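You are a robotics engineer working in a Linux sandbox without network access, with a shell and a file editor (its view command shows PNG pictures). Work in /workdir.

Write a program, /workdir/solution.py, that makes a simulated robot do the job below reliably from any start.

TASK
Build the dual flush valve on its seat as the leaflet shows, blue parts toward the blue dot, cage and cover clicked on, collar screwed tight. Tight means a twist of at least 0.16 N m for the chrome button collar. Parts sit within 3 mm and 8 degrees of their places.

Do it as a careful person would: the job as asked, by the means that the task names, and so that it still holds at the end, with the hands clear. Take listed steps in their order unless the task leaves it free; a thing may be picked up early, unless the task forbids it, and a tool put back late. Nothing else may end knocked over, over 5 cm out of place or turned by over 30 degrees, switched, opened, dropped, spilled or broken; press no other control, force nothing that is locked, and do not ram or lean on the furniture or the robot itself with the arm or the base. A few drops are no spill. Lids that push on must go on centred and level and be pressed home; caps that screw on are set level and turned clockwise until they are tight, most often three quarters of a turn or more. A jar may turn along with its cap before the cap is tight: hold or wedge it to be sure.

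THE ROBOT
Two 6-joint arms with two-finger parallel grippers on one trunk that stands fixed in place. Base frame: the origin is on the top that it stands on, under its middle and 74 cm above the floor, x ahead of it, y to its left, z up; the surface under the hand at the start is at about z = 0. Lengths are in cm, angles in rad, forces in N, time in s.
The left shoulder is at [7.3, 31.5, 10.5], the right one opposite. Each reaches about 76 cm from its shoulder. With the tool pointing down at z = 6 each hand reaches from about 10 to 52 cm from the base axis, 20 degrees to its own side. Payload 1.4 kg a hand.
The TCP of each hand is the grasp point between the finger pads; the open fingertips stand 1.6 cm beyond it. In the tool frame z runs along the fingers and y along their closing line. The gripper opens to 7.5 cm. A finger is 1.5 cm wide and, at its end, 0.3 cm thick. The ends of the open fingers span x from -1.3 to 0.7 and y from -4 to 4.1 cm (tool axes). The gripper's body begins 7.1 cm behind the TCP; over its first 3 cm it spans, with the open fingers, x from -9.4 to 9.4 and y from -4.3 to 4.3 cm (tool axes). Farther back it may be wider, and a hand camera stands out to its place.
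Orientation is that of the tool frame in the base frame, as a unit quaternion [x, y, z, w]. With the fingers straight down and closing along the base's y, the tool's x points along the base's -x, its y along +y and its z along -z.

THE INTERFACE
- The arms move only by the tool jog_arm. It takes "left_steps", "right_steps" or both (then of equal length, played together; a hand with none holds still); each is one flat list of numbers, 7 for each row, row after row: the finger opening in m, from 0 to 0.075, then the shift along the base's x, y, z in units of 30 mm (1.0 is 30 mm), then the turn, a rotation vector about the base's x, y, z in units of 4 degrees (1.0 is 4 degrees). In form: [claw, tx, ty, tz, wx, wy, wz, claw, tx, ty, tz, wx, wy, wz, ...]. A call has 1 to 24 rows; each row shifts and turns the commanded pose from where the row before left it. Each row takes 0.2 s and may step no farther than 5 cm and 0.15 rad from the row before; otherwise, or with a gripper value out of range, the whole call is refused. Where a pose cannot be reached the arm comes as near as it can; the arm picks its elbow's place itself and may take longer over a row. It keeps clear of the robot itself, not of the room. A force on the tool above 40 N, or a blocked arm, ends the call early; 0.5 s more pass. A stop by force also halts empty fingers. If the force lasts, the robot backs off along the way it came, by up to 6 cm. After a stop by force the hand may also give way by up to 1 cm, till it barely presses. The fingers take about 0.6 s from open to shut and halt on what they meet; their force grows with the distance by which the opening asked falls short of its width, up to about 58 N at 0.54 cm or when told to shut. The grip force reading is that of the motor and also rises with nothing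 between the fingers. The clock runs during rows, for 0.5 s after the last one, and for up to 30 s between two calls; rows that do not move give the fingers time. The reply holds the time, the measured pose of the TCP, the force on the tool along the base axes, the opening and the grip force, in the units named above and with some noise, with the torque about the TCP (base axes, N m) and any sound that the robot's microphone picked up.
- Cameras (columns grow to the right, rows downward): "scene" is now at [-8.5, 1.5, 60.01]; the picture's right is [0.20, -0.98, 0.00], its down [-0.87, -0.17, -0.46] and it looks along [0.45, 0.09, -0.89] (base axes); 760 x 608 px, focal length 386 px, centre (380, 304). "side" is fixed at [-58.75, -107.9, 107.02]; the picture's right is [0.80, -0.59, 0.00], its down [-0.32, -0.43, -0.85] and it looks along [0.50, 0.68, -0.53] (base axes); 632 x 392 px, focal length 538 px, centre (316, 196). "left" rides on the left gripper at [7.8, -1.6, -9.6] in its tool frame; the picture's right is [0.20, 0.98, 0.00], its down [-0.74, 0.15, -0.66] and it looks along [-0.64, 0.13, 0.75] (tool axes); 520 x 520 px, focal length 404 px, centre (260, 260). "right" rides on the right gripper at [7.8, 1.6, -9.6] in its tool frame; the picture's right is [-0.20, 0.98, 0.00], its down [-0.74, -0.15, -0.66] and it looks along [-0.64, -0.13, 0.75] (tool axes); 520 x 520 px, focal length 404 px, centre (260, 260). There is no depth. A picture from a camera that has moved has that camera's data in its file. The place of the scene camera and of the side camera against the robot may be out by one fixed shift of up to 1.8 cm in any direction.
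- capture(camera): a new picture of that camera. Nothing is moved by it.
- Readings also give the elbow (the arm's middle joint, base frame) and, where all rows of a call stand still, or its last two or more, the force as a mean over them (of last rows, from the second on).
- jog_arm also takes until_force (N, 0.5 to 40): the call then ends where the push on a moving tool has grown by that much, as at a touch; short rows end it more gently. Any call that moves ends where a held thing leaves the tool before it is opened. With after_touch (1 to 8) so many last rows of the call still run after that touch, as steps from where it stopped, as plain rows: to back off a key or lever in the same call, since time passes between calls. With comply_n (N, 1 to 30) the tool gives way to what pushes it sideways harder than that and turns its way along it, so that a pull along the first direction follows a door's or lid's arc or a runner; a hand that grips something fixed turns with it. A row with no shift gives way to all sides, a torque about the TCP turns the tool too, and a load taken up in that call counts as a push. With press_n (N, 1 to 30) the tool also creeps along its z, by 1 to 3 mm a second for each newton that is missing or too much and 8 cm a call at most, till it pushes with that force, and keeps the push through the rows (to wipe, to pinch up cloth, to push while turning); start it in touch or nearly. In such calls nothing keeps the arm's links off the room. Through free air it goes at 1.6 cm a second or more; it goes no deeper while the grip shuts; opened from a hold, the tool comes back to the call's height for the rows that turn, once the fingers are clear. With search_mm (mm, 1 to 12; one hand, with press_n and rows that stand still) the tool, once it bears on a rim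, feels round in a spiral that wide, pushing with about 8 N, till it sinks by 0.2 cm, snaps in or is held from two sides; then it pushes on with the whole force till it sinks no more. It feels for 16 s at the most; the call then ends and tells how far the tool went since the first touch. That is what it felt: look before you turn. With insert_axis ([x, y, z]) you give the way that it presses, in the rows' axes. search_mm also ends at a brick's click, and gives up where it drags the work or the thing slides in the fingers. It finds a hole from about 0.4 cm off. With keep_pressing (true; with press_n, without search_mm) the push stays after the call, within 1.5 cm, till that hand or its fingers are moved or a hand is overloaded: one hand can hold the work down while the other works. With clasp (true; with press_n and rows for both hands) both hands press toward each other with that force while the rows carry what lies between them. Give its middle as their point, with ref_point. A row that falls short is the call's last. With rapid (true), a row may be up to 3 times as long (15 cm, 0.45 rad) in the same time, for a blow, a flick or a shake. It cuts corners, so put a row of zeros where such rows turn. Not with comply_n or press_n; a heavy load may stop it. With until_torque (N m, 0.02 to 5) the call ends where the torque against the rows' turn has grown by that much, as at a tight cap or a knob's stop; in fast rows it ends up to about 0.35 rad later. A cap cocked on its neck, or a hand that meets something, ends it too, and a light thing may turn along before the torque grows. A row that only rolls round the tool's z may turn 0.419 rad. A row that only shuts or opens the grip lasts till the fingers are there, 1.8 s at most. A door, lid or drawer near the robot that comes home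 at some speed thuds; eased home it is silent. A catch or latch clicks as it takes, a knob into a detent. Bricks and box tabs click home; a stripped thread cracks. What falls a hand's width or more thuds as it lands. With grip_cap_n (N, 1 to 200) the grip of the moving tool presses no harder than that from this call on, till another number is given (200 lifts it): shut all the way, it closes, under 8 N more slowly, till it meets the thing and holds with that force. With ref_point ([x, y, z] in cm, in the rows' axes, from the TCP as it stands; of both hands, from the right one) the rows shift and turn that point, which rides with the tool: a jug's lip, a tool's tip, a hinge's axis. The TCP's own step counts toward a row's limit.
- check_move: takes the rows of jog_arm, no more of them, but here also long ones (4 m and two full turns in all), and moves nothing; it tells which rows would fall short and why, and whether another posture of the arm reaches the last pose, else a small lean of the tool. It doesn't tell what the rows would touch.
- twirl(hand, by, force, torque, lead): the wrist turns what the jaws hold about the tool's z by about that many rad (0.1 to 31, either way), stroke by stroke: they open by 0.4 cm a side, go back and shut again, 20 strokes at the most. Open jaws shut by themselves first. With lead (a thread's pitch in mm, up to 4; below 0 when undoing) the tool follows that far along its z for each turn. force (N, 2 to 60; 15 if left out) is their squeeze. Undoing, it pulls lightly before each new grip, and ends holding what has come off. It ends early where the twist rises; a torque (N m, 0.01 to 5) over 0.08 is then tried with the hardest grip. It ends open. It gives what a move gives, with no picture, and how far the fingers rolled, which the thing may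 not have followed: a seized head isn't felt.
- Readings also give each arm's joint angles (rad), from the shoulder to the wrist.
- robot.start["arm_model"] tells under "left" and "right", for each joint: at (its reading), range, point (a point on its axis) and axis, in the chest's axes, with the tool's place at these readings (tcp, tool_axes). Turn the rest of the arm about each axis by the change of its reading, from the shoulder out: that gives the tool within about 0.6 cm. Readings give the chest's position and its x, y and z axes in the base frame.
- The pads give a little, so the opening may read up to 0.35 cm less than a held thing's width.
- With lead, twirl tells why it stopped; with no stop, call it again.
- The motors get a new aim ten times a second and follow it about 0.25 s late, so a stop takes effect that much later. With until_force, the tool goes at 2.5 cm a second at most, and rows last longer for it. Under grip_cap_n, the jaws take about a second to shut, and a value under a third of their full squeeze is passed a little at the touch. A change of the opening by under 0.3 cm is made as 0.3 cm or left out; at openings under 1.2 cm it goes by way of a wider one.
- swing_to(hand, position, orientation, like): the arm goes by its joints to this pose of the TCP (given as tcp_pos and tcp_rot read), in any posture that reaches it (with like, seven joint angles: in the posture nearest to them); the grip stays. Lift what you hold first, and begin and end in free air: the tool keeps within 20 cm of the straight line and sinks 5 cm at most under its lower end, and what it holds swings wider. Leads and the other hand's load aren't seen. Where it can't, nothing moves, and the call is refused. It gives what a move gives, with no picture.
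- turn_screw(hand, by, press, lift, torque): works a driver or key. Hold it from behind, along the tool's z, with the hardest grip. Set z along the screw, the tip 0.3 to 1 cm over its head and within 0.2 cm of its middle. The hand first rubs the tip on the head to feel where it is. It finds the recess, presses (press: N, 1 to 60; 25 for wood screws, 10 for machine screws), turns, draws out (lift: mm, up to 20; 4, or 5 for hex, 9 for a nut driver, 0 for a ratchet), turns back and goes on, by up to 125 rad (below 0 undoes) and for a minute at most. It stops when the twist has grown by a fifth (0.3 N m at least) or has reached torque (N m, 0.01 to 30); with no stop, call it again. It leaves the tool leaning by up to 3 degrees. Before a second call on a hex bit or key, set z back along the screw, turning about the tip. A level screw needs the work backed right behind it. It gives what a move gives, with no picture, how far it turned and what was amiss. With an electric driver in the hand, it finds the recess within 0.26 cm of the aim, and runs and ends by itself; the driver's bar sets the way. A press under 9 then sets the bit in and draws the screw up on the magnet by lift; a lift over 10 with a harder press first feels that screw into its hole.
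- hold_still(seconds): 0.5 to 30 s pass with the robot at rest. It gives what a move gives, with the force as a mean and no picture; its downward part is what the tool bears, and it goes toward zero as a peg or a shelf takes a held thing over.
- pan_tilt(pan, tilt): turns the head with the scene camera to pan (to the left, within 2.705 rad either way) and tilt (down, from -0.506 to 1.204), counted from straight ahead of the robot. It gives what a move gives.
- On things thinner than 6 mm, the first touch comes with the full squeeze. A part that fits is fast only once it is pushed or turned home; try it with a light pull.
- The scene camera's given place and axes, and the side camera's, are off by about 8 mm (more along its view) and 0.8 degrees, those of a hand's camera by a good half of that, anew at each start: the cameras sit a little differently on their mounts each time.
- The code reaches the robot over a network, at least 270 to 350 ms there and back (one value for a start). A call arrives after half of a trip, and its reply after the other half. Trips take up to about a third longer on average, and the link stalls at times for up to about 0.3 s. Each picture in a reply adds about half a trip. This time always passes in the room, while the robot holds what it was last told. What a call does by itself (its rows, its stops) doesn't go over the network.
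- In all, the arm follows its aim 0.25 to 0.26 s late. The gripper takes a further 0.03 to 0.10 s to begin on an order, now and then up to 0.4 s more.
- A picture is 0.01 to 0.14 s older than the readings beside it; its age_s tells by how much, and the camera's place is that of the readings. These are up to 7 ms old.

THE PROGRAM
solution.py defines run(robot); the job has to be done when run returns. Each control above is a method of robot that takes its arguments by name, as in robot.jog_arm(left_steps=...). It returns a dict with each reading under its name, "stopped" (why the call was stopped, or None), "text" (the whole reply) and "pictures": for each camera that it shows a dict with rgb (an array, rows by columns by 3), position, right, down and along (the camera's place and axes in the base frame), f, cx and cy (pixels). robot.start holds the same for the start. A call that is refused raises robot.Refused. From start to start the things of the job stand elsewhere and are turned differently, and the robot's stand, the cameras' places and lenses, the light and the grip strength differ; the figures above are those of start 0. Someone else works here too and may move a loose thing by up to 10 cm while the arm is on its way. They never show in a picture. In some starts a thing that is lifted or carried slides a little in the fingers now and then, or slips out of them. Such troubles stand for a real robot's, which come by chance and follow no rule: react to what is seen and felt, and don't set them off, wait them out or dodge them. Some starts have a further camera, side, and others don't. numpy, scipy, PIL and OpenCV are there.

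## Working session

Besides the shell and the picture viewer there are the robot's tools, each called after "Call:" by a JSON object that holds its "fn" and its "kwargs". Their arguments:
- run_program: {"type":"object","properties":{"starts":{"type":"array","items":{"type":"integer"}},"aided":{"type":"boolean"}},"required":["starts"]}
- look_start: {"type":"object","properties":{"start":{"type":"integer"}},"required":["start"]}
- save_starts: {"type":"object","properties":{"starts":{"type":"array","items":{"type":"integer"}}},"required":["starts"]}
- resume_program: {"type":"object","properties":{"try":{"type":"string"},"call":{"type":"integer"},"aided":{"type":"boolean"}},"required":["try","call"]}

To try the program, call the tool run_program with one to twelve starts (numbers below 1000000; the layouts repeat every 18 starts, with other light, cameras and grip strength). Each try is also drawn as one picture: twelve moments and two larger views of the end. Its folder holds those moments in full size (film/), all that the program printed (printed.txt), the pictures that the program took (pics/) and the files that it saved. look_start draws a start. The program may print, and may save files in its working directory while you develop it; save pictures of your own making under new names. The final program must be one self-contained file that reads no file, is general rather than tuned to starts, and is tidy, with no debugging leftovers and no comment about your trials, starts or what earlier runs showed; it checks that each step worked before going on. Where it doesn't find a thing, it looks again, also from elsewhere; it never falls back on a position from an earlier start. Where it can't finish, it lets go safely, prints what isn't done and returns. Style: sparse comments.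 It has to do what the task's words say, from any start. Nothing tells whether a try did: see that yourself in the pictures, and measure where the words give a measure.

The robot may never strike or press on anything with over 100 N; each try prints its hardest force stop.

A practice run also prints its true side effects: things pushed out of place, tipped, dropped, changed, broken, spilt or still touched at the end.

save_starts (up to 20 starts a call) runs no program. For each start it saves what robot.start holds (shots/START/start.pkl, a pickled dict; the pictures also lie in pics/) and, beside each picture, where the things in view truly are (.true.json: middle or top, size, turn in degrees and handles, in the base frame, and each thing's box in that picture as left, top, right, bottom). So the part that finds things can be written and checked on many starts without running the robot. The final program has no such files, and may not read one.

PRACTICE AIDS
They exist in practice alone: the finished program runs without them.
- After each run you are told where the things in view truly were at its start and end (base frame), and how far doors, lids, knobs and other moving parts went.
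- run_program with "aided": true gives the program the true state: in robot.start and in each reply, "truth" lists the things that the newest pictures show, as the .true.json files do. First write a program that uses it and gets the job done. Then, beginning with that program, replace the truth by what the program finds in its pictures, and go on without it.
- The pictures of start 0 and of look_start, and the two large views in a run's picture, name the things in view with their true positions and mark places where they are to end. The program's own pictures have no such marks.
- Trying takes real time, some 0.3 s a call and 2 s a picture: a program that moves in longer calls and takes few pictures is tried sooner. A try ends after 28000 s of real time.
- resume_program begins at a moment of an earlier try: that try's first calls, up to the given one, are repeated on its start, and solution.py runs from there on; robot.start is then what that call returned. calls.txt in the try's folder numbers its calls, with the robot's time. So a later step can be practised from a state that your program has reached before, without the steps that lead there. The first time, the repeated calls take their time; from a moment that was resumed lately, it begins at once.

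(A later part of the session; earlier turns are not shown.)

```bash
cd /workdir; cat src/a_geom.py src/b_shape.py src/c_parts.py
```

```text
"""Builds the dual flush valve with two arms, guided by 3D models fitted to the pictures. Lengths in cm."""
from collections import namedtuple
from contextlib import suppress
from copy import copy
from functools import lru_cache

import cv2
import numpy as np
from scipy.optimize import least_squares
from scipy.spatial import ConvexHull

cv2.setNumThreads(1)
PI = np.pi
DEG = PI / 180
UP = np.array([0.0, 0.0, 1.0])


# ---------------------------------------------------------------- geometry

def rot(w):
    return cv2.Rodrigues(np.asarray(w, float))[0]


def rotvec(R):
    v = np.array([R[2, 1] - R[1, 2], R[0, 2] - R[2, 0], R[1, 0] - R[0, 1]]) / 2
    s, c = norm(v), (R[0, 0] + R[1, 1] + R[2, 2] - 1) / 2
    if s > 1e-6:
        return v * (np.arctan2(s, c) / s)
    return v if c > 0 else cv2.Rodrigues(np.ascontiguousarray(R))[0].ravel()


def axis_turn(i, angle):
    R = np.zeros(np.shape(angle) + (3, 3))
    j, k = (i + 1) % 3, (i + 2) % 3
    R[..., i, i] = 1
    R[..., j, j] = R[..., k, k] = np.cos(angle)
    R[..., k, j] = np.sin(angle)
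    R[..., j, k] = -R[..., k, j]
    return R


def rx(angle):
    return axis_turn(0, angle)


def ry(angle):
    return axis_turn(1, angle)


def rz(angle):
    return axis_turn(2, angle)


def pose(R=np.eye(3), p=(0, 0, 0)):
    T = np.zeros(np.broadcast_shapes(np.shape(R)[:-2], np.shape(p)[:-1]) + (4, 4))
    T[..., :3, :3], T[..., :3, 3], T[..., 3, 3] = R, p, 1
    return T


def shift(x=0.0, y=0.0, z=0.0):
    return pose(p=np.stack(np.broadcast_arrays(x, y, z), -1))


def inv(T):
    R = np.swapaxes(T[..., :3, :3], -1, -2)
    return pose(R, -(R @ T[..., :3, 3:])[..., 0])


def move(T, P):
    """Points P (3 or n x 3) carried by the pose or poses T."""
    P = np.asarray(P, float)
    return P @ np.swapaxes(T[..., :3, :3], -1, -2) + (T[..., None, :3, 3] if P.ndim > 1 else T[..., :3, 3])


def nudge(T, d):
    """T shifted by d[:3] and turned about its own origin by d[3:], in base axes."""
    return pose(rot(d[3:]) @ T[:3, :3], T[:3, 3] + d[:3])


def gap(A, B):
    """The nudge that takes A to B."""
    return np.concatenate([B[:3, 3] - A[:3, 3], rotvec(B[:3, :3] @ A[:3, :3].T)])


def norm(v):
    return float(np.sqrt(np.dot(v, v)))


def unit(v):
    v = np.asarray(v, float)
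    return v / (np.linalg.norm(v, axis=-1, keepdims=True) + 1e-12)


def wrap(a, period=2 * PI):
    return (a + period / 2) % period - period / 2


def yaw_of(T):
    return np.arctan2(T[..., 1, 0], T[..., 0, 0])


def lean_of(T):
    return np.arccos(np.clip(T[..., 2, 2], -1, 1))


def turn_onto(a, b):
    v = np.cross(a, b)
    return rot(unit(v) * np.arctan2(norm(v), np.dot(a, b)))


def quat_matrix(q):
    q = unit(q) * (1 if q[3] >= 0 else -1)
    return rot(unit(q[:3]) * 2 * np.arctan2(norm(q[:3]), q[3]))


# ---------------------------------------------------------------- solid models

TABLE, WOOD, WHITE, GREY, BLACK, RED, GREEN, BLUE, CHROME, STEEL, FINGER = range(11)
# log(R/G), log(G/B) and log brightness of each material in a picture balanced on the table
TINT = np.array([[0.35, 0.28, 0.0], [0.29, 0.45, 0.3], [0.1, 0.1, 0.68], [0.09, 0.09, 0.25], [0.12, 0.1, -0.7],
                 [1.02, 0.28, -0.3], [-0.46, 0.9, -0.05], [-0.38, -0.5, -0.15], [0.2, 0.18, 0.0], [0.12, 0.1, 0.1],
                 [0.13, 0.12, -0.6]])


class Shape:
    """A solid made of turned profiles and convex blocks; it can be hit by rays and lists its edges."""

    def __init__(self):
        self.cones, self.flats, self.blocks, self.rings, self.lines = [], [], [], [], []

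    def turned(self, material, profile, at=(0.0, 0.0)):
        """profile: (radius, height) corners, with the solid on the left going along it."""
        for (r0, z0), (r1, z1) in zip(profile, profile[1:]):
            (self.flats if z0 == z1 else self.cones).append([*at, r0, z0, r1, z1, material])
        self.rings += [[*at, r, z] for r, z in dict.fromkeys(profile) if r > 0]
        return self

    def disc(self, material, at, r, z):
        return self.turned(material, [(r, z + 0.004), (0, z + 0.004)], at)

    def block(self, material, bottom, top):
        """A convex block between two matching polygons."""
        bottom, top = np.array(bottom, float), np.array(top, float)
        planes = ConvexHull(np.vstack([bottom, top])).equations
        self.blocks.append((planes[np.unique(planes.round(5) + 0.0, axis=0, return_index=True)[1]], material))
        for ends in ((bottom, np.roll(bottom, 1, 0)), (top, np.roll(top, 1, 0)), (bottom, top)):
            self.lines += list(zip(*ends))
        return self

    def prism(self, material, outline, z0, z1):
        return self.block(material, [(*p, z0) for p in outline], [(*p, z1) for p in outline])

    def box(self, material, x0, x1, y0, y1, z0, z1):
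        return self.prism(material, [(x0, y0), (x1, y0), (x1, y1), (x0, y1)], z0, z1)

    def done(self, step=0.3):
        self.step = step
        self.cones, self.flats = (np.array(a, float).reshape(-1, 7) for a in (self.cones, self.flats))
        points, tangents = [], []
        for x, y, r, z in self.rings:
            n = int(np.clip(2 * PI * round(r, 1) / step, 12, 72))
            a = (np.arange(n) + 0.5) * 2 * PI / n
            points.append(np.c_[x + r * np.cos(a), y + r * np.sin(a), np.full(n, z)])
            tangents.append(np.c_[-np.sin(a), np.cos(a), np.zeros(n)] * 2 * PI * r / n)
        for a, b in self.lines:
            n = max(1, int(round(norm(b - a), 1) / step + 0.37))
            points.append(a + np.outer((np.arange(n) + 0.5) / n, b - a))
            tangents.append(np.tile((b - a) / n, (n, 1)))
        self.points, self.tangents = np.vstack(points), np.vstack(tangents)
        low, high = self.points.min(0), self.points.max(0)
        self.middle = (low + high) / 2
        self.radius = np.linalg.norm(self.points - self.middle, axis=1).max() + 0.2
        counts = [max(1, int(round(abs(c[5] - c[3]), 1) / step + 0.37)) for c in self.cones]
        self.wall = np.repeat(np.arange(len(counts)), counts).astype(int)
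        self.wall_at = np.concatenate([(np.arange(n) + 0.5) / n for n in counts] + [[]])
        self.wall_step = 1 / np.repeat(counts, counts).astype(float)
        if self.blocks:
            most = max(len(p) for p, _ in self.blocks)
            self.planes = np.array([p[np.arange(most) % len(p)] for p, _ in self.blocks])
            self.block_material = np.array([m for _, m in self.blocks])
        return self

    def edges(self, eye):
        """Points on the creases and on the outlines seen from eye, with their spacing along the edge."""
        x, y, r0, z0, r1, z1, _ = self.cones[self.wall].T
        ex, ey = eye[0] - x, eye[1] - y
        c = (r0 + (r1 - r0) / (z1 - z0) * (eye[2] - z0)) / (np.hypot(ex, ey) + 1e-9)
        r, z = r0 + (r1 - r0) * self.wall_at, z0 + (z1 - z0) * self.wall_at
        points, tangents = [self.points], [self.tangents]
        for side in (-1, 1):
            a = np.arctan2(ey, ex) + side * np.arccos(np.clip(c, -1, 1))
            points.append(np.c_[x + r * np.cos(a), y + r * np.sin(a), z])
            along = np.c_[(r1 - r0) * np.cos(a), (r1 - r0) * np.sin(a), z1 - z0]
            tangents.append(along * (self.wall_step * (np.abs(c) < 1))[:, None])
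        return np.vstack(points), np.vstack(tangents)

    def distance(self, P):
        """About how far points P lie outside the solid, taking its bores as filled."""
        d = np.full(len(P), np.inf)
        for x, y, r0, z0, r1, z1, _ in self.cones[self.cones[:, 5] > self.cones[:, 3]]:
            out, over = np.hypot(P[:, 0] - x, P[:, 1] - y) - max(r0, r1), np.abs(P[:, 2] - (z0 + z1) / 2) - (z1 - z0) / 2
            d = np.minimum(d, np.where((out > 0) & (over > 0), np.hypot(out, over), np.maximum(out, over)))
        for planes, _ in self.blocks:
            d = np.minimum(d, (P @ planes[:, :3].T + planes[:, 3]).max(1))
        return d

    def hit(self, eye, rays):
        """Distance, material and normal where each unit ray first meets the solid."""
        rows = np.arange(len(rays))
        dist, material, normal = np.full(len(rays), np.inf), np.zeros(len(rays), int), np.zeros((len(rays), 3))
        dx, dy, dz = rays.T[:, :, None]

        def keep(t, materials, normal_at):
            k = t.argmin(1)
            m = t[rows, k] < dist
            dist[m], material[m] = t[rows, k][m], materials[k[m]]
            normal[m] = normal_at(m, k[m], eye + rays[m] * dist[m, None])

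        with np.errstate(all="ignore"):
            if len(self.cones):
                x, y, r0, z0, r1, z1, m = self.cones.T
                slope, ox, oy = (r1 - r0) / (z1 - z0), eye[0] - x, eye[1] - y
                rho = r0 + slope * (eye[2] - z0)
                a = dx * dx + dy * dy - (slope * dz) ** 2
                b = ox * dx + oy * dy - slope * rho * dz
                t = (-b - np.sign(z1 - z0) * np.sqrt(b * b - a * (ox * ox + oy * oy - rho * rho))) / a
                s = (eye[2] - z0 + t * dz) / (z1 - z0)
                keep(np.where((s >= 0) & (s <= 1) & (t > 0), t, np.inf), m,
                     lambda _, k, p: unit(np.c_[unit(p[:, :2] - self.cones[k, :2]), -slope[k]])
                     * np.sign(z1 - z0)[k, None])
            if len(self.flats):
                x, y, r0, z, r1, _, m = self.flats.T
                t = (z - eye[2]) / dz
                rr = (eye[0] - x + t * dx) ** 2 + (eye[1] - y + t * dy) ** 2
                keep(np.where(((rr - r0 * r0) * (rr - r1 * r1) <= 0) & (t > 0), t, np.inf), m,
                     lambda _, k, p: np.outer(np.sign(r0 - r1)[k], UP))
            if self.blocks:
                facing = (rays @ self.planes[..., :3].reshape(-1, 3).T).reshape(len(rays), *self.planes.shape[:2])
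                t = -(self.planes[..., :3] @ eye + self.planes[..., 3]) / facing
                entry = np.where(facing < 0, t, -np.inf)
                near, far = entry.max(2), np.where(facing >= 0, t, np.inf).min(2)
                keep(np.where((near < far) & (near > 0), near, np.inf), self.block_material,
                     lambda m, k, p: self.planes[k, entry[rows[m], k].argmax(1), :3])
        return dist, material, normal


class Body:
    """A shape at a pose in the base frame."""

    def __init__(self, shape, T):
        self.shape, self.T = shape, T

    def middle(self):
        return move(self.T, self.shape.middle)


def cast(bodies, eye, rays):
    """Distance, material, normal and body index where rays first meet the bodies or else the table."""
    dist, material = np.full(len(rays), 1e3), np.full(len(rays), TABLE)
    normal, owner = np.tile(UP, (len(rays), 1)), np.full(len(rays), -1)
    for i, body in enumerate(bodies):
        to = body.middle() - eye
        ahead = rays @ to
        k = np.flatnonzero((to @ to - ahead ** 2 < body.shape.radius ** 2) & (ahead > -body.shape.radius))
        for part in np.array_split(k, len(k) // 4000 + 1) if len(k) else ():
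            R = body.T[:3, :3]
            t, m, n = body.shape.hit((eye - body.T[:3, 3]) @ R, rays[part] @ R)
            closer = t < dist[part]
            j = part[closer]
            dist[j], material[j], normal[j], owner[j] = t[closer], m[closer], n[closer] @ R.T, i
    return dist, material, normal, owner


GUIDED = 1.2


def ring(material, inner, outer, height, bevel=0.0, mouth=0.0):
    """A ring with bevelled outer corners and a bevelled bore."""
    profile = [(inner + mouth, 0), (outer - bevel, 0), (outer, bevel), (outer, height - bevel), (outer - bevel, height),
               (inner + mouth, height), (inner, height - mouth), (inner, mouth), (inner + mouth, 0)]
    return Shape().turned(material, [p for p, before in zip(profile, [None] + profile) if p != before])


def seat_shape():
    s = Shape().box(WOOD, -8.2, 8.2, -5.2, 5.2, 0, 1.2).turned(WHITE, [(3.9, 1.2), (3.9, 2.4), (0, 2.4)])
    s.turned(WHITE, [(2.95, 2.4), (2.95, 2.65), (2.8, 2.8), (2.6, 2.8), (2.45, 2.65), (2.45, 2.4)])
    s.disc(BLACK, (0, 0), 1.17, 2.4)
    for a in (-1, 1):
        s.box(WHITE, 3 * a, 6.2 * a, -1.28, 1.28, 1.2, 2.398).disc(BLUE if a > 0 else GREEN, (7.2 * a, 0), 0.68, 1.2)
        for b in (-1, 1):
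            s.box(WHITE, 4.4 * a, 6 * a, 0.85 * b, 1.28 * b, 2.4, 2.95).disc(STEEL, (7.5 * a, 4.5 * b), 0.33, 1.2)
    return s.done(0.4)


def stand_shape():
    s = Shape().box(WOOD, -4.2, 4.2, -1.8, 1.8, 0, 0.6)
    for a in (-1, 1):
        s.turned(WOOD, [(0.7, 0.6), (0.7, 2), (0.4, 2), (0.4, 0.6)], (2.1 * a, 0))
        for b in (-1, 1):
            s.disc(STEEL, (3.5 * a, 1.1 * b), 0.33, 0.6)
    return s.done(0.25)


def nest_shape():
    s = Shape().box(WOOD, -2.5, 2.5, -2.5, 2.5, 0, 0.6)
    return s.turned(WOOD, [(1.7, 0.6), (1.7, 1.3), (1.1, 1.3), (1.1, 0.6)]).done()


def leaflet_shape():
    foot = [(-9.65, -21, 0), (9.65, -21, 0), (9.65, 21, 0), (-9.65, 21, 0)]
    return Shape().block(WHITE, foot, [(5.5, -21, 26.4), (5.8, -21, 26.4), (5.8, 21, 26.4), (5.5, 21, 26.4)]).done(1)


def tube_shape():
    return Shape().turned(GREY, [(0.78, 0), (1, 0), (1, 0.7), (2.1, 0.7), (2.1, 1), (2, 1.1), (1.09, 1.1), (1.09, 7.7),
                                 (0.99, 7.8), (0.78, 7.8), (0.78, 0)]).done()


def cage_shape():
    s = ring(WHITE, 3.02, 3.5, 0.9).turned(WHITE, [(2.58, 3.4), (2.8, 3.4), (2.8, 8.8), (2.58, 8.8), (2.58, 3.4)])
    for a in (-1, 1):
        s.box(WHITE, 3.3 * a, 6 * a, -0.78, 0.78, 0.002, 0.898)
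        s.turned(BLUE if a > 0 else GREEN, [(0.7, 0.9), (0.7, 2.96), (0.3, 2.96), (0.3, 10.3), (0.2, 10.4), (0, 10.4)],
                 (5 * a, 0))
    for k in range(4):
        ends = [[(r0, -0.5, z), (r1, -0.5, z), (r1, 0.5, z), (r0, 0.5, z)] for r0, r1, z in ((3.05, 3.47, 0.8), (2.48, 2.9, 3.7))]
        s.block(WHITE, *(np.array(ends) @ rz(PI / 4 + k * PI / 2).T))
    return s.done(0.35)


def cover_shape():
    s = Shape().turned(GREY, [(0, 0), (2.8, 0), (2.8, 0.8), (2.7, 0.9), (2.4, 0.9), (2.4, 2.15), (2.25, 2.3), (2.08, 2.3),
                              (2.08, 0.8), (0, 0.8)])
    for a in (-1, 1):
        s.turned(GREY, [(0.64, 0.8), (0.64, 2.4), (0.45, 2.4), (0.33, 2.28), (0.33, 0.8)], (a, 0))
        s.box(GREY, 2.6 * a, 4.55 * a, -0.6, 0.6, 0.002, 0.818)
        s.turned(GREY, [(0.32, 0), (0.8, 0), (0.8, 0.82), (0.32, 0.82), (0.32, 0)], (5 * a, 0))
    return s.done(0.25)


def collar_shape():
    return Shape().turned(CHROME, [(2.5, 0), (2.85, 0), (2.85, 1.5), (2.8, 1.5), (2.8, 3.25), (2.65, 3.4), (2.25, 3.4),
                                   (2.13, 3.28), (2.13, 1.4), (2.5, 1.4), (2.5, 0)]).done()


def rod_shape(colour):
    return Shape().turned(colour, [(0, 0), (0.22, 0), (0.29, 0.08), (0.29, 3.72), (0.22, 3.8), (0, 3.8)]).done(0.2)


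def button_shape(colour):
    a = np.linspace(-1, 1, 13) * np.arccos(0.08 / 2.045)
    s = Shape().prism(WHITE, 2.045 * np.c_[np.cos(a), np.sin(a)], 1.2, 2.2).disc(colour, (1.03, 0), 0.58, 2.2)
    half = [(1.96, 0.56), (1.68, 1.17), (1, 1.78), (0.08, 1.6)]
    s.prism(WHITE, [(x, -y) for x, y in half[::-1]] + [(2.04, 0)] + half, 0, 1.2)
    return s.turned(GREY, [(0, -0.004), (0.4, -0.004)], (1, 0)).done(0.25)


@lru_cache(maxsize=None)
def jaws_shape(width):
    """Both fingers, in tool axes."""
    levels = [(1.6, -0.3, 0.28), (1.2, -0.8, 0.38), (-1.02, -2.96, 0.76), (-3.33, -4.95, 1.71), (-5.12, -8.15, 2.45)]
    s = Shape()
    for side in (-1, 1):
        sections = [[(x, side * (y + width / 2), z) for x, y in ((0.72, lean), (far, lean), (far, back), (0.72, back))]
                    for z, far, back in levels for lean in [0.053 * (1.6 - z) - 0.04]]
        for a, b in zip(sections, sections[1:]):
            s.block(FINGER, a, b)
    return s.done(0.25)


class Thing(Body):
    """Something on the table; T is where it is believed to be, give or take doubt, or None.

    turns: how many turns about its axis look alike (0: all). lies: how else than upright it may rest.
    """

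    def __init__(self, name, shape, colour, turns, lies=()):
        super().__init__(shape, None)
        self.name, self.colour, self.turns, self.doubt = name, colour, turns, 0.0
        self.rests = []
        for R in (np.eye(3), *lies):
            middle = R @ shape.middle
            self.rests.append(pose(R, (-middle[0], -middle[1], -(shape.points @ R[2]).min())))
        self.odds, self.not_at = [1.0] + [0.7] * len(lies), []
        self.spins = pose(rz(np.arange(turns or 24) * 2 * PI / (turns or 24)))
        self.flip = self.twin = None

    def alike(self):
        """The turns that leave it looking the same."""
        return self.spins if self.flip is None else np.concatenate([self.spins, self.flip @ self.spins])

    def spun_like(self, T, like):
        """T turned, as far as that leaves the thing looking the same, to be nearest to like."""
        if self.flip is not None and T[:3, 2] @ like[:3, 2] < 0:
            T = T @ self.flip
        M = T[:3, :3].T @ like[:3, :3]
        angle = np.arctan2(M[1, 0] - M[0, 1], M[0, 0] + M[1, 1])
        return T @ pose(rz(angle - (wrap(angle, 2 * PI / self.turns) if self.turns else 0)))

    def at_rest(self, T):
        """The pose in which it comes to rest if it is let go at T."""
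        poses = T @ self.alike()
        _, i, k = min((norm(P[2, :3] - R[2, :3]), i, k) for i, P in enumerate(poses) for k, R in enumerate(self.rests))
        M = poses[i, :3, :3] @ self.rests[k][:3, :3].T
        yaw = np.arctan2(M[1, 0] - M[0, 1], M[0, 0] + M[1, 1])
        return pose(rz(yaw), move(T, self.shape.middle) * [1, 1, 0]) @ self.rests[k]


class Part(Thing):
    """A part of the valve.

    It belongs at goal in the frame of base. It is clear of the valve from clear above there, and its close fit begins
    at entry. The jaws take it where it is this far across (None: all of it), at one of the heights holds and with the
    force squeeze; rims are more widths and heights to take it by when it has fallen. It has clicked on by the time that
    it is pressed with push.
    """

    def __init__(self, name, shape, colour, turns, lies, base, goal, entry, across, holds, squeeze, clear=0.0, push=0.0):
        super().__init__(name, shape, colour, turns, lies)
        self.base, self.goal, self.entry, self.clear, self.push = base, goal, entry, max(entry, clear), push
        self.across, self.holds, self.squeeze, self.rims = across, holds, squeeze, []
        self.fitted, self.searches, self.failed, self.last_seen = False, 0, [], None
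        self.firm = bool(push) or name == "collar"

    def widths(self, G):
        """How wide the part is between the jaws, for tool poses G in its frame."""
        if self.across:
            return np.full(G.shape[:-2], self.across)
        return np.ptp(G[..., :3, 1] @ self.shape.points.T, axis=-1).round(1)

    def pinch(self, heading):
        """Where level jaws that close across heading meet the part: the middle, and how far the two places are staggered."""
        if self.across:
            return 0.0, 0.0, 0.0
        points = self.shape.points[self.shape.points[:, 2] >= 0] @ rz(heading)
        low, high = (points[s * points[:, 1] > (s * points[:, 1]).max() - 0.02].mean(0) for s in (-1, 1))
        return *(rz(heading) @ (low + high) / 2)[:2], abs(high[0] - low[0])

    def lose(self, near, fell=False):
        """Forgets where the part is; after a fall it may lie any way up."""
        self.T, self.last_seen, self.fitted = None, near, False
        if fell:
            self.odds, self.not_at = [1.0] * len(self.rests), []

    def miss(self):
        """Notes that the part is not to be had where it was thought to be."""
        self.not_at.append(self.middle())
        self.lose(self.middle())

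    def beside(self):
        """Whether it has to go in beside its twin."""
        return bool(self.twin and self.twin.fitted)

    def home(self):
        return self.base.T @ self.goal

    def over_home(self, T):
        """Whether at T it is on its way into its place."""
        return norm(move(inv(self.home()), T[:3, 3])[:2]) < 2

    def guided(self, T):
        """Whether at T it is so far into its fit that it had better be let go than drawn out."""
        return self.over_home(T) and -0.3 < T[2, 3] - self.home()[2, 3] < self.entry - GUIDED

    def off_home(self):
        """How far it is from its place, where 1 is as far as will do."""
        slack = 1.15 if self.beside() else 2 if self.twin else 1
        middle = shift(*self.shape.middle)
        off = gap(self.spun_like(self.home(), self.T) @ middle, self.T @ middle)
        note("result", part=self, off=off)
        return max(norm(off[:2]) / (0.28 * slack), abs(off[2]) / 0.22, norm(off[3:]) / (7 * DEG * slack))

    def accept(self):
        """Counts it as fitted."""
        self.T, self.doubt, self.fitted = self.home() if self.twin else self.spun_like(self.T, self.home()), 0.0, True

    def misses_by(self, T, goal):
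        """About how far sideways the part's rim at T is from where it is at goal, after sinking."""
        d = gap(T, goal)
        return norm(np.r_[d[:2], 2.5 * d[3:5], 0.7 * self.shape.radius * d[5] * (self.turns > 0)])


def valve_parts(seat):
    """The parts in the leaflet's order; the seat's x axis points to the blue dot."""
    side, over = [rx(PI / 2)], [rx(PI)]
    washer = Part("washer", ring(RED, 1.1, 2.4, 1.0, 0.1, 0.1).done(), RED, 0, [], seat, shift(z=2.4), 0.55, 4.8, [0.85], 8)
    tube = Part("lift tube", tube_shape(), GREY, 0, [rx(98.5 * DEG)], washer, shift(z=0.3), 0.7, 2.18, [6.6, 4.0], 20)
    cage = Part("cage", cage_shape(), WHITE, 1, [rx(-95 * DEG), rx(95 * DEG)], seat, shift(z=2.4), 0.55, 5.6, [7.8, 6.8, 5.4, 4.5],
                45, clear=8.1, push=38)
    cage.odds = [0.95, 1.0, 0.9]
    floats = [Part(f"{name} float", ring(colour, 0.34, r, h, 0.2, 0.15).done(0.25), colour, 0, side, cage, shift(x, 0, 2.96),
                   7.44, 2 * r, [h - 0.9, h / 2], 15) for name, colour, r, h, x in (("blue", BLUE, 1.8, 4.2, 5), ("green", GREEN, 1.5, 2.6, -5))]
    cover = Part("cover", cover_shape(), GREY, 2, over + [rx(107 * DEG)], cage, shift(z=8.8), 1.6, 4.8, [1.7], 45, push=38)
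    colours = (("blue", BLUE, 0), ("green", GREEN, PI))
    rods = [Part(f"{name} push rod", rod_shape(colour), colour, 0, side, cover, pose(rz(yaw)) @ shift(1, 0, 0.87), 1.55, 0.58,
                 [3.5, 1.9], 15) for name, colour, yaw in colours]
    collar = Part("collar", collar_shape(), CHROME, 0, side + over, cover, shift(z=0.9), 1.4, 5.6, [2.4], 25, clear=3.8)
    buttons = [Part(f"{name} button", button_shape(colour), WHITE, 1, over + [ry(PI / 2), ry(-PI / 2)], cover,
                    pose(rz(yaw), (0, 0, 3.47)), 1.2, None, [1.9], 20, clear=2.2) for name, colour, yaw in colours]
    for button, twin in (buttons, buttons[::-1]):
        button.twin, button.rims = twin, [(None, 0.5)]
    tube.rims, cover.rims, collar.rims = [(2.18, 2.6)], [(5.6, 0.4)], [(5.7, 0.75)]
    for part in (washer, *floats, *rods):
        part.flip = pose(rx(PI), 2 * part.shape.middle)
    return [washer, tube, cage, *floats, cover, *rods, collar, *buttons]
```

```bash
cd /workdir; cat src/d_fit.py; cat dev/replay.py; cat dev/debug.py
```

```text
# ---------------------------------------------------------------- fitting models to pictures

def tint(rgb):
    x = np.log(np.maximum(rgb, 0) + 8.0)
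    return np.stack([x[..., 0] - x[..., 1], x[..., 1] - x[..., 2], x.mean(-1)], -1)


class View:
    """A picture with its camera's pose T, which a fit may refine."""

    def __init__(self, picture, T=None):
        self.rgb = np.ascontiguousarray(picture["rgb"])
        self.f, self.centre = picture["f"], np.array([picture["cx"], picture["cy"]]) - 0.5
        u, _, v = np.linalg.svd(np.array([picture["right"], picture["down"], picture["along"]], float).T)
        self.T = pose(u @ v, picture["position"]) if T is None else T
        self.size = np.array(self.rgb.shape[1::-1])
        self.smooth = cv2.GaussianBlur(self.rgb.astype(np.float32), (0, 0), 0.6)
        self.screens, self.balls, self.arm = [], np.zeros((0, 4)), None
        c = tint(self.smooth[::6, ::6].reshape(-1, 3))
        brown = (np.abs(c[:, :2] - TINT[TABLE, :2]) < 0.2).all(1) & (c[:, 0] > 0.75 * c[:, 1])
        self.bias = np.array([0, 0, 4.5])
        if brown.sum() > 200:
            self.bias = np.median(c[brown], 0) - TINT[TABLE]

    def project(self, P):
        c = (np.asarray(P, float) - self.T[:3, 3]) @ self.T[:3, :3]
        return self.centre + self.f * c[..., :2] / np.maximum(c[..., 2:], 0.5)

    def rays(self, px):
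        d = (np.asarray(px, float) - self.centre) / self.f
        return unit(np.concatenate([d, np.ones(d.shape[:-1] + (1,))], -1)) @ self.T[:3, :3].T

    def ground(self, px, z=0.0):
        d = self.rays(px)
        return self.T[:3, 3] + d * ((z - self.T[2, 3]) / np.minimum(d[..., 2:], -1e-3))

    def inside(self, px, border=2):
        return ((px > border) & (px < self.size - 1 - border)).all(-1)

    def sample(self, px):
        px = np.asarray(px, np.float32)
        flat = px.reshape(len(px), -1, 2)
        return cv2.remap(self.smooth, flat, None, cv2.INTER_LINEAR, borderMode=cv2.BORDER_REPLICATE).reshape(
            px.shape[:-1] + (3,))

    def hidden(self, P):
        """Which points lie behind the robot's links."""
        eye = self.T[:3, 3]
        rays, to = unit(P - eye), self.balls[:, :3] - eye
        ahead = rays @ to.T
        near = (to ** 2).sum(1) - ahead ** 2 < self.balls[:, 3] ** 2
        return (near & (ahead > 0) & (ahead < np.linalg.norm(P - eye, axis=1)[:, None])).any(1)

    def scenery(self, bodies):
        return list(bodies) + [Body(shape, self.T @ T) for shape, T in self.screens]


class Edges:
    """The visible edges of one body in one view, and the picture's edges that may match them."""

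    def __init__(self, view, body, bodies):
        self.view, self.body = view, body
        eye = view.T[:3, 3]
        local, along = body.shape.edges(move(inv(body.T), eye))
        P = move(body.T, local)
        px = view.project(P)
        step = (view.project(P + 0.01 * along @ body.T[:3, :3].T) - px) * 100
        length = np.linalg.norm(step, axis=1)
        k = np.flatnonzero(view.inside(px, 3) & (length > 0.25) & ((P - eye) @ view.T[:3, 2] > 2))
        k = k[~view.hidden(P[k])]
        scenery = view.scenery(bodies)
        depth = np.linalg.norm(P[k] - eye, axis=1)
        seen = cast(scenery, eye, unit(P[k] - eye))[0] > depth - 0.05
        k, depth = k[seen], depth[seen]
        across = unit(step[k])[:, ::-1] * [1, -1]
        reach = np.minimum(0.5, 0.03 * view.f / depth)[:, None]
        (da, ma, na, _), (db, mb, nb, _) = (cast(scenery, eye, view.rays(px[k] + s * reach * across)) for s in (-1, 1))
        apart = np.abs(da - db) > 0.5
        real = ((ma != mb) | apart | ((na * nb).sum(1) < 0.85)) & (np.minimum(da, db) > depth - 0.6)
        self.index, self.local, self.px, self.across = k[real], local[k[real]], px[k[real]], across[real]
        self.sides = np.c_[ma, mb][real]
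        self.front = (db < da)[real].astype(int)
        self.apart = apart[real]
        self.rise = (nb[:, 2] - na[:, 2])[real]
        plain = (ma == mb)[real]
        self.weight = np.minimum(length[self.index] / 4, 1.5) * np.where(plain, 0.35, 1.0)

    def strength(self, colours, spread):
        """How well colour profiles across the edges (last but one axis) look like these edges at each step."""
        d = np.diff(colours, axis=-2)
        light = d.mean(-1)
        size = np.sqrt(light ** 2 + ((d - light[..., None]) ** 2).sum(-1))
        c = tint(colours) - self.view.bias
        n = colours.shape[-2]
        at = np.arange(n - 1)
        a, b = c[:, np.maximum(at - spread + 1, 0)], c[:, np.minimum(at + spread, n - 1)]
        want_a, want_b = TINT[self.sides[:, 0]][:, None], TINT[self.sides[:, 1]][:, None]
        scale = np.array([1, 1, 0.3])
        want, got = (want_b - want_a) * scale, (b - a) * scale
        share = (want * got).sum(-1) / ((want ** 2).sum(-1) + 1e-6)
        plain = (self.sides[:, 0] == self.sides[:, 1])[:, None]
        shiny = (self.sides == CHROME).any(1)[:, None]
        shade = np.where((self.rise[:, None] * light < 0) & (np.abs(self.rise) > 0.45)[:, None], 0.35, 1.0)
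        fit = np.where(shiny, 0.8, np.where(plain, shade, np.clip(share / 0.4, 0.06, 1)))
        off = [np.linalg.norm((x - w)[..., :2], axis=-1) / (0.22 + 0.5 * np.linalg.norm(w[..., :2], axis=-1))
               for x, w in ((a, want_a), (b, want_b))]
        own = np.where(plain, np.maximum(*off), np.where(self.front[:, None] == 0, *off))
        fit = fit * np.where(shiny, 1.0, 1 / (1 + own ** 4))
        contrast = (np.abs(got[..., 2]) / 0.3 + np.linalg.norm(got[..., :2], axis=-1))
        contrast = np.minimum(contrast, size * 2 * spread / (colours[:, 1:].mean(-1) + 8) * 2)
        return size, fit * contrast ** 2 / (contrast ** 2 + 0.15 ** 2)

    def search(self, reach):
        """Keeps the best few edges within reach pixels across each model edge."""
        s = np.arange(-reach - 1.5, reach + 1.6, 0.5)
        line = self.px[:, None] + s[None, :, None] * self.across[:, None]
        side = self.across[:, None, ::-1] * [1, -1]
        colours = sum(self.view.sample(line + t * side) for t in (-1.2, 0, 1.2)) / 3
        size, score = self.strength(colours, 3)
        size = cv2.GaussianBlur(size, (3, 1), 0)
        low, mid, high = size[:, :-2], size[:, 1:-1], size[:, 2:]
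        score = np.where((mid > low) & (mid >= high), score[:, 1:-1], 0)
        where = (s[1:-2] + 0.25) + 0.25 * (low - high) / np.minimum(low - 2 * mid + high, -1e-6)
        best = np.argsort(-score * np.exp(-(where / (2 * reach)) ** 2), 1)[:, :4]
        self.score = np.take_along_axis(score, best, 1)
        self.offset = np.where(self.score > 0, np.take_along_axis(where, best, 1), 99.0)

    def misses(self):
        px = self.view.project(move(self.body.T, self.local))
        return self.offset - ((px - self.px) * self.across).sum(1)[:, None]

    def matched(self, blur):
        """Offset of each point to its likeliest edge, and the weight of that match."""
        miss = self.misses()
        w = self.score * np.exp(-0.5 * (miss / blur) ** 2)
        total = w.sum(1)
        return (w * miss).sum(1) / (total + 1e-9), self.weight * total / (total + 0.15)

    def slopes(self):
        """How the points move across their edges with a nudge of the body and of the camera."""
        view = self.view
        P = move(self.body.T, self.local)
        c = (P - view.T[:3, 3]) @ view.T[:3, :3]
        g = np.c_[self.across, -(self.across * c[:, :2]).sum(1) / c[:, 2]] * (view.f / c[:, 2:]) @ view.T[:3, :3].T
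        return np.c_[g, np.cross(P - self.body.T[:3, 3], g)], -np.c_[g, np.cross(P - view.T[:3, 3], g)]

    def support(self, blur=1.0):
        """The share of the model's edges that the picture bears out, and how much edge there is."""
        if len(self.local) <= 3:
            return 0.0, 0.0
        best = (self.score * np.exp(-0.5 * (self.misses() / blur) ** 2)).max(1)
        return float(best @ self.weight / self.weight.sum()), float(self.weight.sum())

    def best_shift(self, reach, step=1.0, most=160):
        """The shift of the whole outline in the picture, within reach pixels, that fits best."""
        k = np.argsort(-self.weight * (1 + 0.8 * np.sin(np.arange(len(self.weight)) * 2.4)))[:most]
        few = object.__new__(Edges)
        few.view = self.view
        for name in ("px", "across", "sides", "front", "rise", "weight"):
            setattr(few, name, getattr(self, name)[k])
        g = np.arange(-reach, reach + 0.1, step)
        shifts = np.stack(np.meshgrid(g, g), -1).reshape(-1, 2)
        shifts = shifts[np.linalg.norm(shifts, axis=1) <= reach]
        side = few.across[:, ::-1] * [1, -1]
        lanes = np.arange(-reach, reach + 2.9, 3.0)
        s = np.arange(-reach - 3, reach + 3.1, 1.0)
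        maps = []
        for lane in lanes:
            line = (few.px + lane * side)[:, None] + s[None, :, None] * few.across[:, None]
            maps.append(few.strength(self.view.sample(line), 2)[1])
        maps = np.stack(maps, 1).astype(np.float32)
        maps = cv2.GaussianBlur(maps.reshape(-1, len(s) - 1), (0, 0), sigmaX=max(1.0, reach / 14), sigmaY=0.01)
        maps = maps.reshape(len(k), len(lanes), -1)
        i = np.rint((side @ shifts.T + reach) / 3).astype(int)
        j = np.rint(few.across @ shifts.T + reach + 2.5).astype(int)
        total = few.weight @ maps[np.arange(len(k))[:, None], i, j] / few.weight.sum()
        best = np.argmax(total * (1 - 0.15 * (shifts ** 2).sum(1) / reach ** 2))
        return shifts[best], float(total[best])


class Tie:
    """A belief that thing.T @ handle lies at expected in the frame of base (or the base frame), within spread."""

    def __init__(self, thing, spread, base=None, handle=None, expected=None):
        self.thing, self.base, self.spread = thing, base, np.asarray(spread, float)
        self.handle = np.eye(4) if handle is None else handle
        self.expected = self.now() if expected is None else expected

    def now(self):
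        T = self.thing.T @ self.handle
        return T if self.base is None else inv(self.base.T) @ T

    def linear(self):
        """The scaled error along the expected frame's axes, and its slopes for both ends."""
        want = self.expected if self.base is None else self.base.T @ self.expected
        got = self.thing.T @ self.handle
        axes = np.kron(np.eye(2), want[:3, :3].T) / self.spread[:, None]
        slopes = {}
        for end, sign in ((self.thing, 1), (self.base, -1)):
            if end is not None:
                J = np.eye(6)
                J[:3, 3:] = np.cross(np.eye(3), got[:3, 3] - end.T[:3, 3]).T
                slopes[id(end)] = sign * axes @ J
        return axes @ gap(want, got), slopes


def spread(length, angle):
    return np.r_[np.broadcast_to(length, 3), np.broadcast_to(angle, 3) * DEG]


def fit(pairs, bodies, free, ties, reaches=(8, 4, 2.5), noise=1.0):
    """Moves the free views and bodies till the edges of each (view, body) pair match the pictures."""
    slot = {id(thing): slice(6 * i, 6 * i + 6) for i, thing in enumerate(free)}
    for reach in reaches:
        found = [Edges(view, body, bodies) for view, body in pairs]
        used = [e for e in found if len(e.local) > 3]
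        for e in used:
            e.search(reach)
        for blur in np.maximum(reach * np.array([0.6, 0.45, 0.33, 0.25, 0.25]), 0.7):
            H, g = np.eye(6 * len(free)) * 1e-4, np.zeros(6 * len(free))
            terms = []
            for e in used:
                miss, w = e.matched(blur)
                w = np.sqrt(w) / (noise * max(1.0, blur))
                terms.append((-miss * w, {id(end): J * w[:, None] for end, J in zip((e.body, e.view), e.slopes())}))
            for error, slopes in terms + [tie.linear() for tie in ties]:
                ends = [(slot[key], J) for key, J in slopes.items() if key in slot]
                for a, Ja in ends:
                    g[a] += Ja.T @ error
                    for b, Jb in ends:
                        H[a, b] += Ja.T @ Jb
            step = -np.linalg.solve(H, g)
            for thing in free:
                thing.T = nudge(thing.T, step[slot[id(thing)]])
    return found, np.linalg.inv(H)


"""Offline: restore a job state and serve stored pictures."""
exec(open('/workdir/dev/lib.py').read())
from PIL import Image
def load_pic(path):
    d=json.load(open(path[:-4]+'.json')); d['rgb']=np.array(Image.open(path).convert('RGB')); return d
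class Fake:
    class Refused(Exception): pass
    def __init__(s,run): s.run=run; s.start=pickle.load(open(f'/workdir/runs/{run}/start.pkl','rb')); s.queue=[]
    def capture(s,camera):
        f=s.queue.pop(0); assert camera in f,(f,camera); return {'pictures':{camera:load_pic(f)},'text':''}
def restored(run,call=None):
    st=pickle.load(open(f'/workdir/runs/{run}/states.pkl','rb')); s=pickle.loads(st[call or max(st)])
    r=Fake(run); job=Job(r); names={t.name:t for t in job.things}
    for t in job.things: vars(t).update(s['things'][t.name])
    for a,d in zip(job.arms,s['arms']): vars(a).update(d); a.held=names.get(d['held'])
    job.head_error=s['head_error']; return job,r
def pic_of(run,call):
    caps=[int(l.split()[0]) for l in open(f'/workdir/runs/{run}/calls.txt') if 'capture' in l]
    fs=sorted((f for f in glob.glob(f'/workdir/runs/{run}/pics/*.png') if not os.path.basename(f).startswith('000_')),key=lambda f:int(os.path.basename(f).split('_')[0]))
    return fs[len(fs)-len(caps)+caps.index(call)]
def looks_of(run,kind=None):
    L=pickle.load(open(f'/workdir/runs/{run}/looks.pkl','rb')); return [(c,k) for c,k in sorted(L) if kind is None or k in kind],L
_jobs={}
def at_look(run,key,L):
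    s,args=pickle.loads(L[key])
    if run not in _jobs: r=Fake(run); _jobs[run]=Job(r),r
    job,r=_jobs[run]; names={t.name:t for t in job.things}|{a.name:a for a in job.arms}
    for t in job.things: vars(t).update(s['things'][t.name])
    for a,d in zip(job.arms,s['arms']): vars(a).update(d); a.held=names.get(d['held'])
    job.head_error=s['head_error']
    args=[[names.get(y) for y in x] if isinstance(x,list) else names.get(x,x) if isinstance(x,str) else x for x in args]
    r.queue=[]
    for c in (key[0]+1,key[0]+2):
        try: r.queue.append(pic_of(run,c))
        except ValueError: break
    return job,args
def views_at(run,job,calls):
    """Views of these capture calls, with the arms where the jogs left them."""
    jogs=pickle.load(open(f'/workdir/runs/{run}/jogs.pkl','rb')); r=_jobs[run][1]; r.pan_tilt=lambda **k:{'text':''}
    for c in calls:
        last=[j for j in jogs if j[0]<c][-1]
        for a in job.arms: a.read(last[2])
        f=pic_of(run,c); r.queue=[f]
        yield c,(job.head_view(0) if 'scene' in f else job.hand_view([a for a in job.arms if a.name in f][0]))


# ================================================================ development only
import os, pickle, time, traceback
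np.set_printoptions(precision=2, suppress=True, linewidth=200)
DEV = dict(n=0, calls=0, log=open("log.txt", "w"), t0=time.time(), job=None, truth={})
RESUME = None
STOP = None
FORGET = None


def say(*a):
    print(f"[{DEV['calls']}]", *a, file=DEV["log"], flush=True)


def six(d):
    return "[" + " ".join(f"{x * 10:.1f}" for x in d[:3]) + "mm " + " ".join(f"{x / DEG:.1f}" for x in d[3:]) + "deg]"


def overlay(view, edges):
    im = cv2.resize(view.rgb[:int(view.size[1]), :, ::-1], None, fx=1.5, fy=1.5, interpolation=cv2.INTER_CUBIC)
    for e in edges:
        if e.view is view and len(e.local):
            px = view.project(move(e.body.T, e.local))
            ok = (e.score * np.exp(-0.5 * e.misses() ** 2)).max(1) > 0.25 if hasattr(e, "score") else np.ones(len(px), bool)
            for p, o in zip(px, ok):
                q = ((p + 0.5) * 1.5 - 0.5) * 16
                cv2.circle(im, (int(q[0]), int(q[1])), 14, (255, 0, 255) if o else (0, 255, 255), -1, cv2.LINE_AA, 4)
    return im


def save(tag, views, edges):
    name = f"o{DEV['calls']:04d}_{tag.replace(' ', '_')}.jpg"
    cv2.imwrite(name, np.hstack([overlay(v, edges) for v in views]), [cv2.IMWRITE_JPEG_QUALITY, 80])


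def state_of(job):
    arms = [{k: v for k, v in vars(a).items() if k not in ("robot", "held")} | {"held": a.held and a.held.name} for a in job.arms]
    things = {t.name: {k: v for k, v in vars(t).items() if k in ("T", "doubt", "fitted", "not_at", "last_seen", "odds")} for t in job.things}
    return dict(arms=arms, things=things, head_error=job.head_error, clicks=job.robot.clicks)


def restore(job, s):
    names = {t.name: t for t in job.things}
    for t in job.things:
        vars(t).update(s["things"][t.name])
    for a, d in zip(job.arms, s["arms"]):
        vars(a).update(d)
        a.held = names.get(d["held"])
    job.head_error = s["head_error"]
    job.robot.clicks = s.get("clicks", sum(p.fitted and p.push > 0 for p in job.parts))
    for p in job.parts:
        if FORGET and FORGET in p.name: p.T = None
        if p.fitted:
            p.T = p.spun_like(p.T, p.home())


def checkpoint(tag=""):
    if DEV["job"] is not None:
        DEV.setdefault("states", {})[DEV["calls"]] = pickle.dumps(state_of(DEV["job"]))


def note(tag, **k):
    part, arm = k.get("part"), k.get("arm")
    name = part.name if part else ""
    if tag == "calibrated":
        m = k["misfit"][:6 * len(k["sightings"])].reshape(-1, 6) * spread(0.08, 0.2)
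        say(tag, len(k["sightings"]), "seat", k["x"][:3], (k["x"][3:].reshape(2, -1) * k["doubts"] * np.r_[[1e3] * 11, 10, 10, 10]).round().astype(int).tolist(), "rms", six(np.sqrt((m ** 2).mean(0))))
    elif tag == "begin":
        if part.fitted:
            return
        say("=====", name, f"{time.time() - DEV['t0']:.0f}s")
        checkpoint()
        if STOP and name == STOP:
            raise SystemExit
    elif tag == "plan":
        G = k["G"]
        say(tag, name, arm.name, "cost %.1f+%.1f" % k["cost"], "tilt %.0f" % (np.arctan2(-G[2, 0], -G[2, 2]) / DEG), "tcp z %.2f" % G[2, 3], "at", part.T[:3, 3],
            k.get("release", ""), [(T[:2, 3].round(), round(T[2, 2], 1)) for T in k.get("chain", [])])
    elif tag == "inspect":
        b = Body(part.shape, k["T"])
        e = Edges(k["view"], b, k["bodies"] + [b])
        if len(e.local) > 3:
            e.search(2)
        say(tag, name, "score %.2f" % k["score"], "edges %.2f %.0f" % (e.support() if len(e.local) > 3 else (0, 0)), "moved", six(gap(k.get("was", part.T), part.spun_like(k["T"], part.T))), "z %.2f" % k["T"][2, 3])
        save("inspect " + name, [k["view"]], [e])
    elif tag in ("held", "placed"):
        sup = lambda f: " ".join("%.2f/%.0f" % e.support() for e in k["edges"] if f(e) and len(e.local) > 3)
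        say(tag, name, "own", sup(lambda e: e.body is part), "base", sup(lambda e: e.body is part.base), *(("grip", six(k["moved"]), "local", six(k["local"])) if tag == "held" else ()))
        save(tag + " " + name, k["views"], k["edges"])
    elif tag == "stray":
        found = sorted(k["found"], key=lambda m: -m[0])
        if found:
            b = Body(part.shape, found[0][1])
            edges = [Edges(v, b, k["bodies"] + [b]) for v in k["views"]]
            for e in edges:
                if len(e.local) > 3:
                    e.search(2)
            save("stray " + name, k["views"], edges)
        say(tag, name, [("%.2f" % s, move(T, part.shape.middle).round(1).tolist(), round(lean_of(T) / DEG)) for s, T in found[:3]])
    elif tag == "slips":
        if k["best"] > k["first"] * 1.03 or k["best"] < 0.3:
            say("SLIP", name, "%.2f -> %.2f" % (k["first"], k["best"]), six(k["moved"]))
    elif tag == "valve view":
        if len(k["scores"]) > 1:
            say("VIEW", k["scores"], six(k["moved"]))
    elif tag == "trouble":
        say("TROUBLE", k["what"] if isinstance(k["what"], Trouble) else "\n".join(l for l in traceback.format_exc().splitlines() if not l.strip().startswith(("~", "^")))[-900:])
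    elif tag in ("hover", "result"):
        say("  " + tag, name, six(k["off"]))
    elif arm is not None:
        say("  " + tag, {a: b for a, b in k.items() if a not in ("arm", "miss", "part")}, six(k["miss"]) if "miss" in k else "", "F", arm.force, "M", arm.torque, "w", arm.width)
    else:
        say(tag, k)


class Spy:
    def __init__(self, robot):
        self.inner, self.start, self.Refused = robot, robot.start, robot.Refused

    def __getattr__(self, name):
        def call(**k):
            reply = getattr(self.inner, name)(**k)
            DEV["calls"] += 1
            if name == "jog_arm":
                DEV.setdefault("jogs", []).append((DEV["calls"], k, {a: b for a, b in reply.items() if a != "pictures"}))
            extra = [l for l in reply["text"].split("\n") if not l.startswith(("left_", "right_", "clock", "chest", "head pan", "left joints", "right joints"))]
            if name == "jog_arm" and (reply["stopped"] or any(w in reply["text"].lower() for w in ("reach", "heard"))):
                say("   REPLY", reply["stopped"], extra)
            for t in reply.get("truth") or []:
                DEV["truth"][t["name"]] = t
            return reply
        return call


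real_run, real_init, real_survey = run, Job.__init__, Job.survey


def dev_init(self, robot):
    if RESUME:
        robot.start = pickle.load(open(f"/workdir/runs/{RESUME[0]}/start.pkl", "rb"))
    pickle.dump(robot.start, open("start.pkl", "wb"))
    real_init(self, robot)
    DEV["job"] = self


def dev_survey(self):
    if RESUME and DEV["calls"]:
        pass
    elif RESUME:
        DEV["calls"] = RESUME[1]
        states = pickle.load(open(f"/workdir/runs/{RESUME[0]}/states.pkl", "rb"))
        if RESUME[1] in states:
            restore(self, pickle.loads(states[RESUME[1]]))
        else:
            s, args = pickle.loads(pickle.load(open(f"/workdir/runs/{RESUME[0]}/looks.pkl", "rb"))[RESUME[1], "sight_placed"])
            restore(self, s)
            names = {t.name: t for t in self.things} | {a.name: a for a in self.arms}
            self.verify([names[n] for n in args[0]], names[args[1]])
            if names[args[1]].beside():
                self.verify([names[n] for n in args[0]], names[args[1]].twin)
    else:
        real_survey(self)
        say("found", {t.name: None if t.T is None else t.middle()[:2].round(1).tolist() for t in self.things})
        DEV["found"] = 1
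    return True


Job.__init__, Job.survey = dev_init, dev_survey


def hook(name):
    real = getattr(Job, name)

    def hooked(self, *a, **k):
        DEV.setdefault("looks", {})[DEV["calls"], name] = pickle.dumps((state_of(self), [[getattr(y, "name", None) for y in x] if isinstance(x, list) else None if isinstance(x, View) else getattr(x, "name", x) for x in a]))
        return real(self, *a, **k)
    setattr(Job, name, hooked)


for n in ("sight_held", "inspect", "sight_placed", "plan", "search", "sight_stray", "review"):
    hook(n)


def run(robot):
    try:
        real_run(Spy(robot))
    except SystemExit:
        checkpoint()
    except Exception:
        say("\n".join(l for l in traceback.format_exc().splitlines() if not l.strip().startswith(("~", "^")))[-900:])
        print(traceback.format_exc().splitlines()[-1])
    finally:
        say("end", f"{time.time() - DEV['t0']:.0f}s")
        pickle.dump(DEV.get("states", {}), open("states.pkl", "wb"))
        pickle.dump(DEV.get("jogs", []), open("jogs.pkl", "wb"))
        pickle.dump(DEV.get("looks", {}), open("looks.pkl", "wb"))
```

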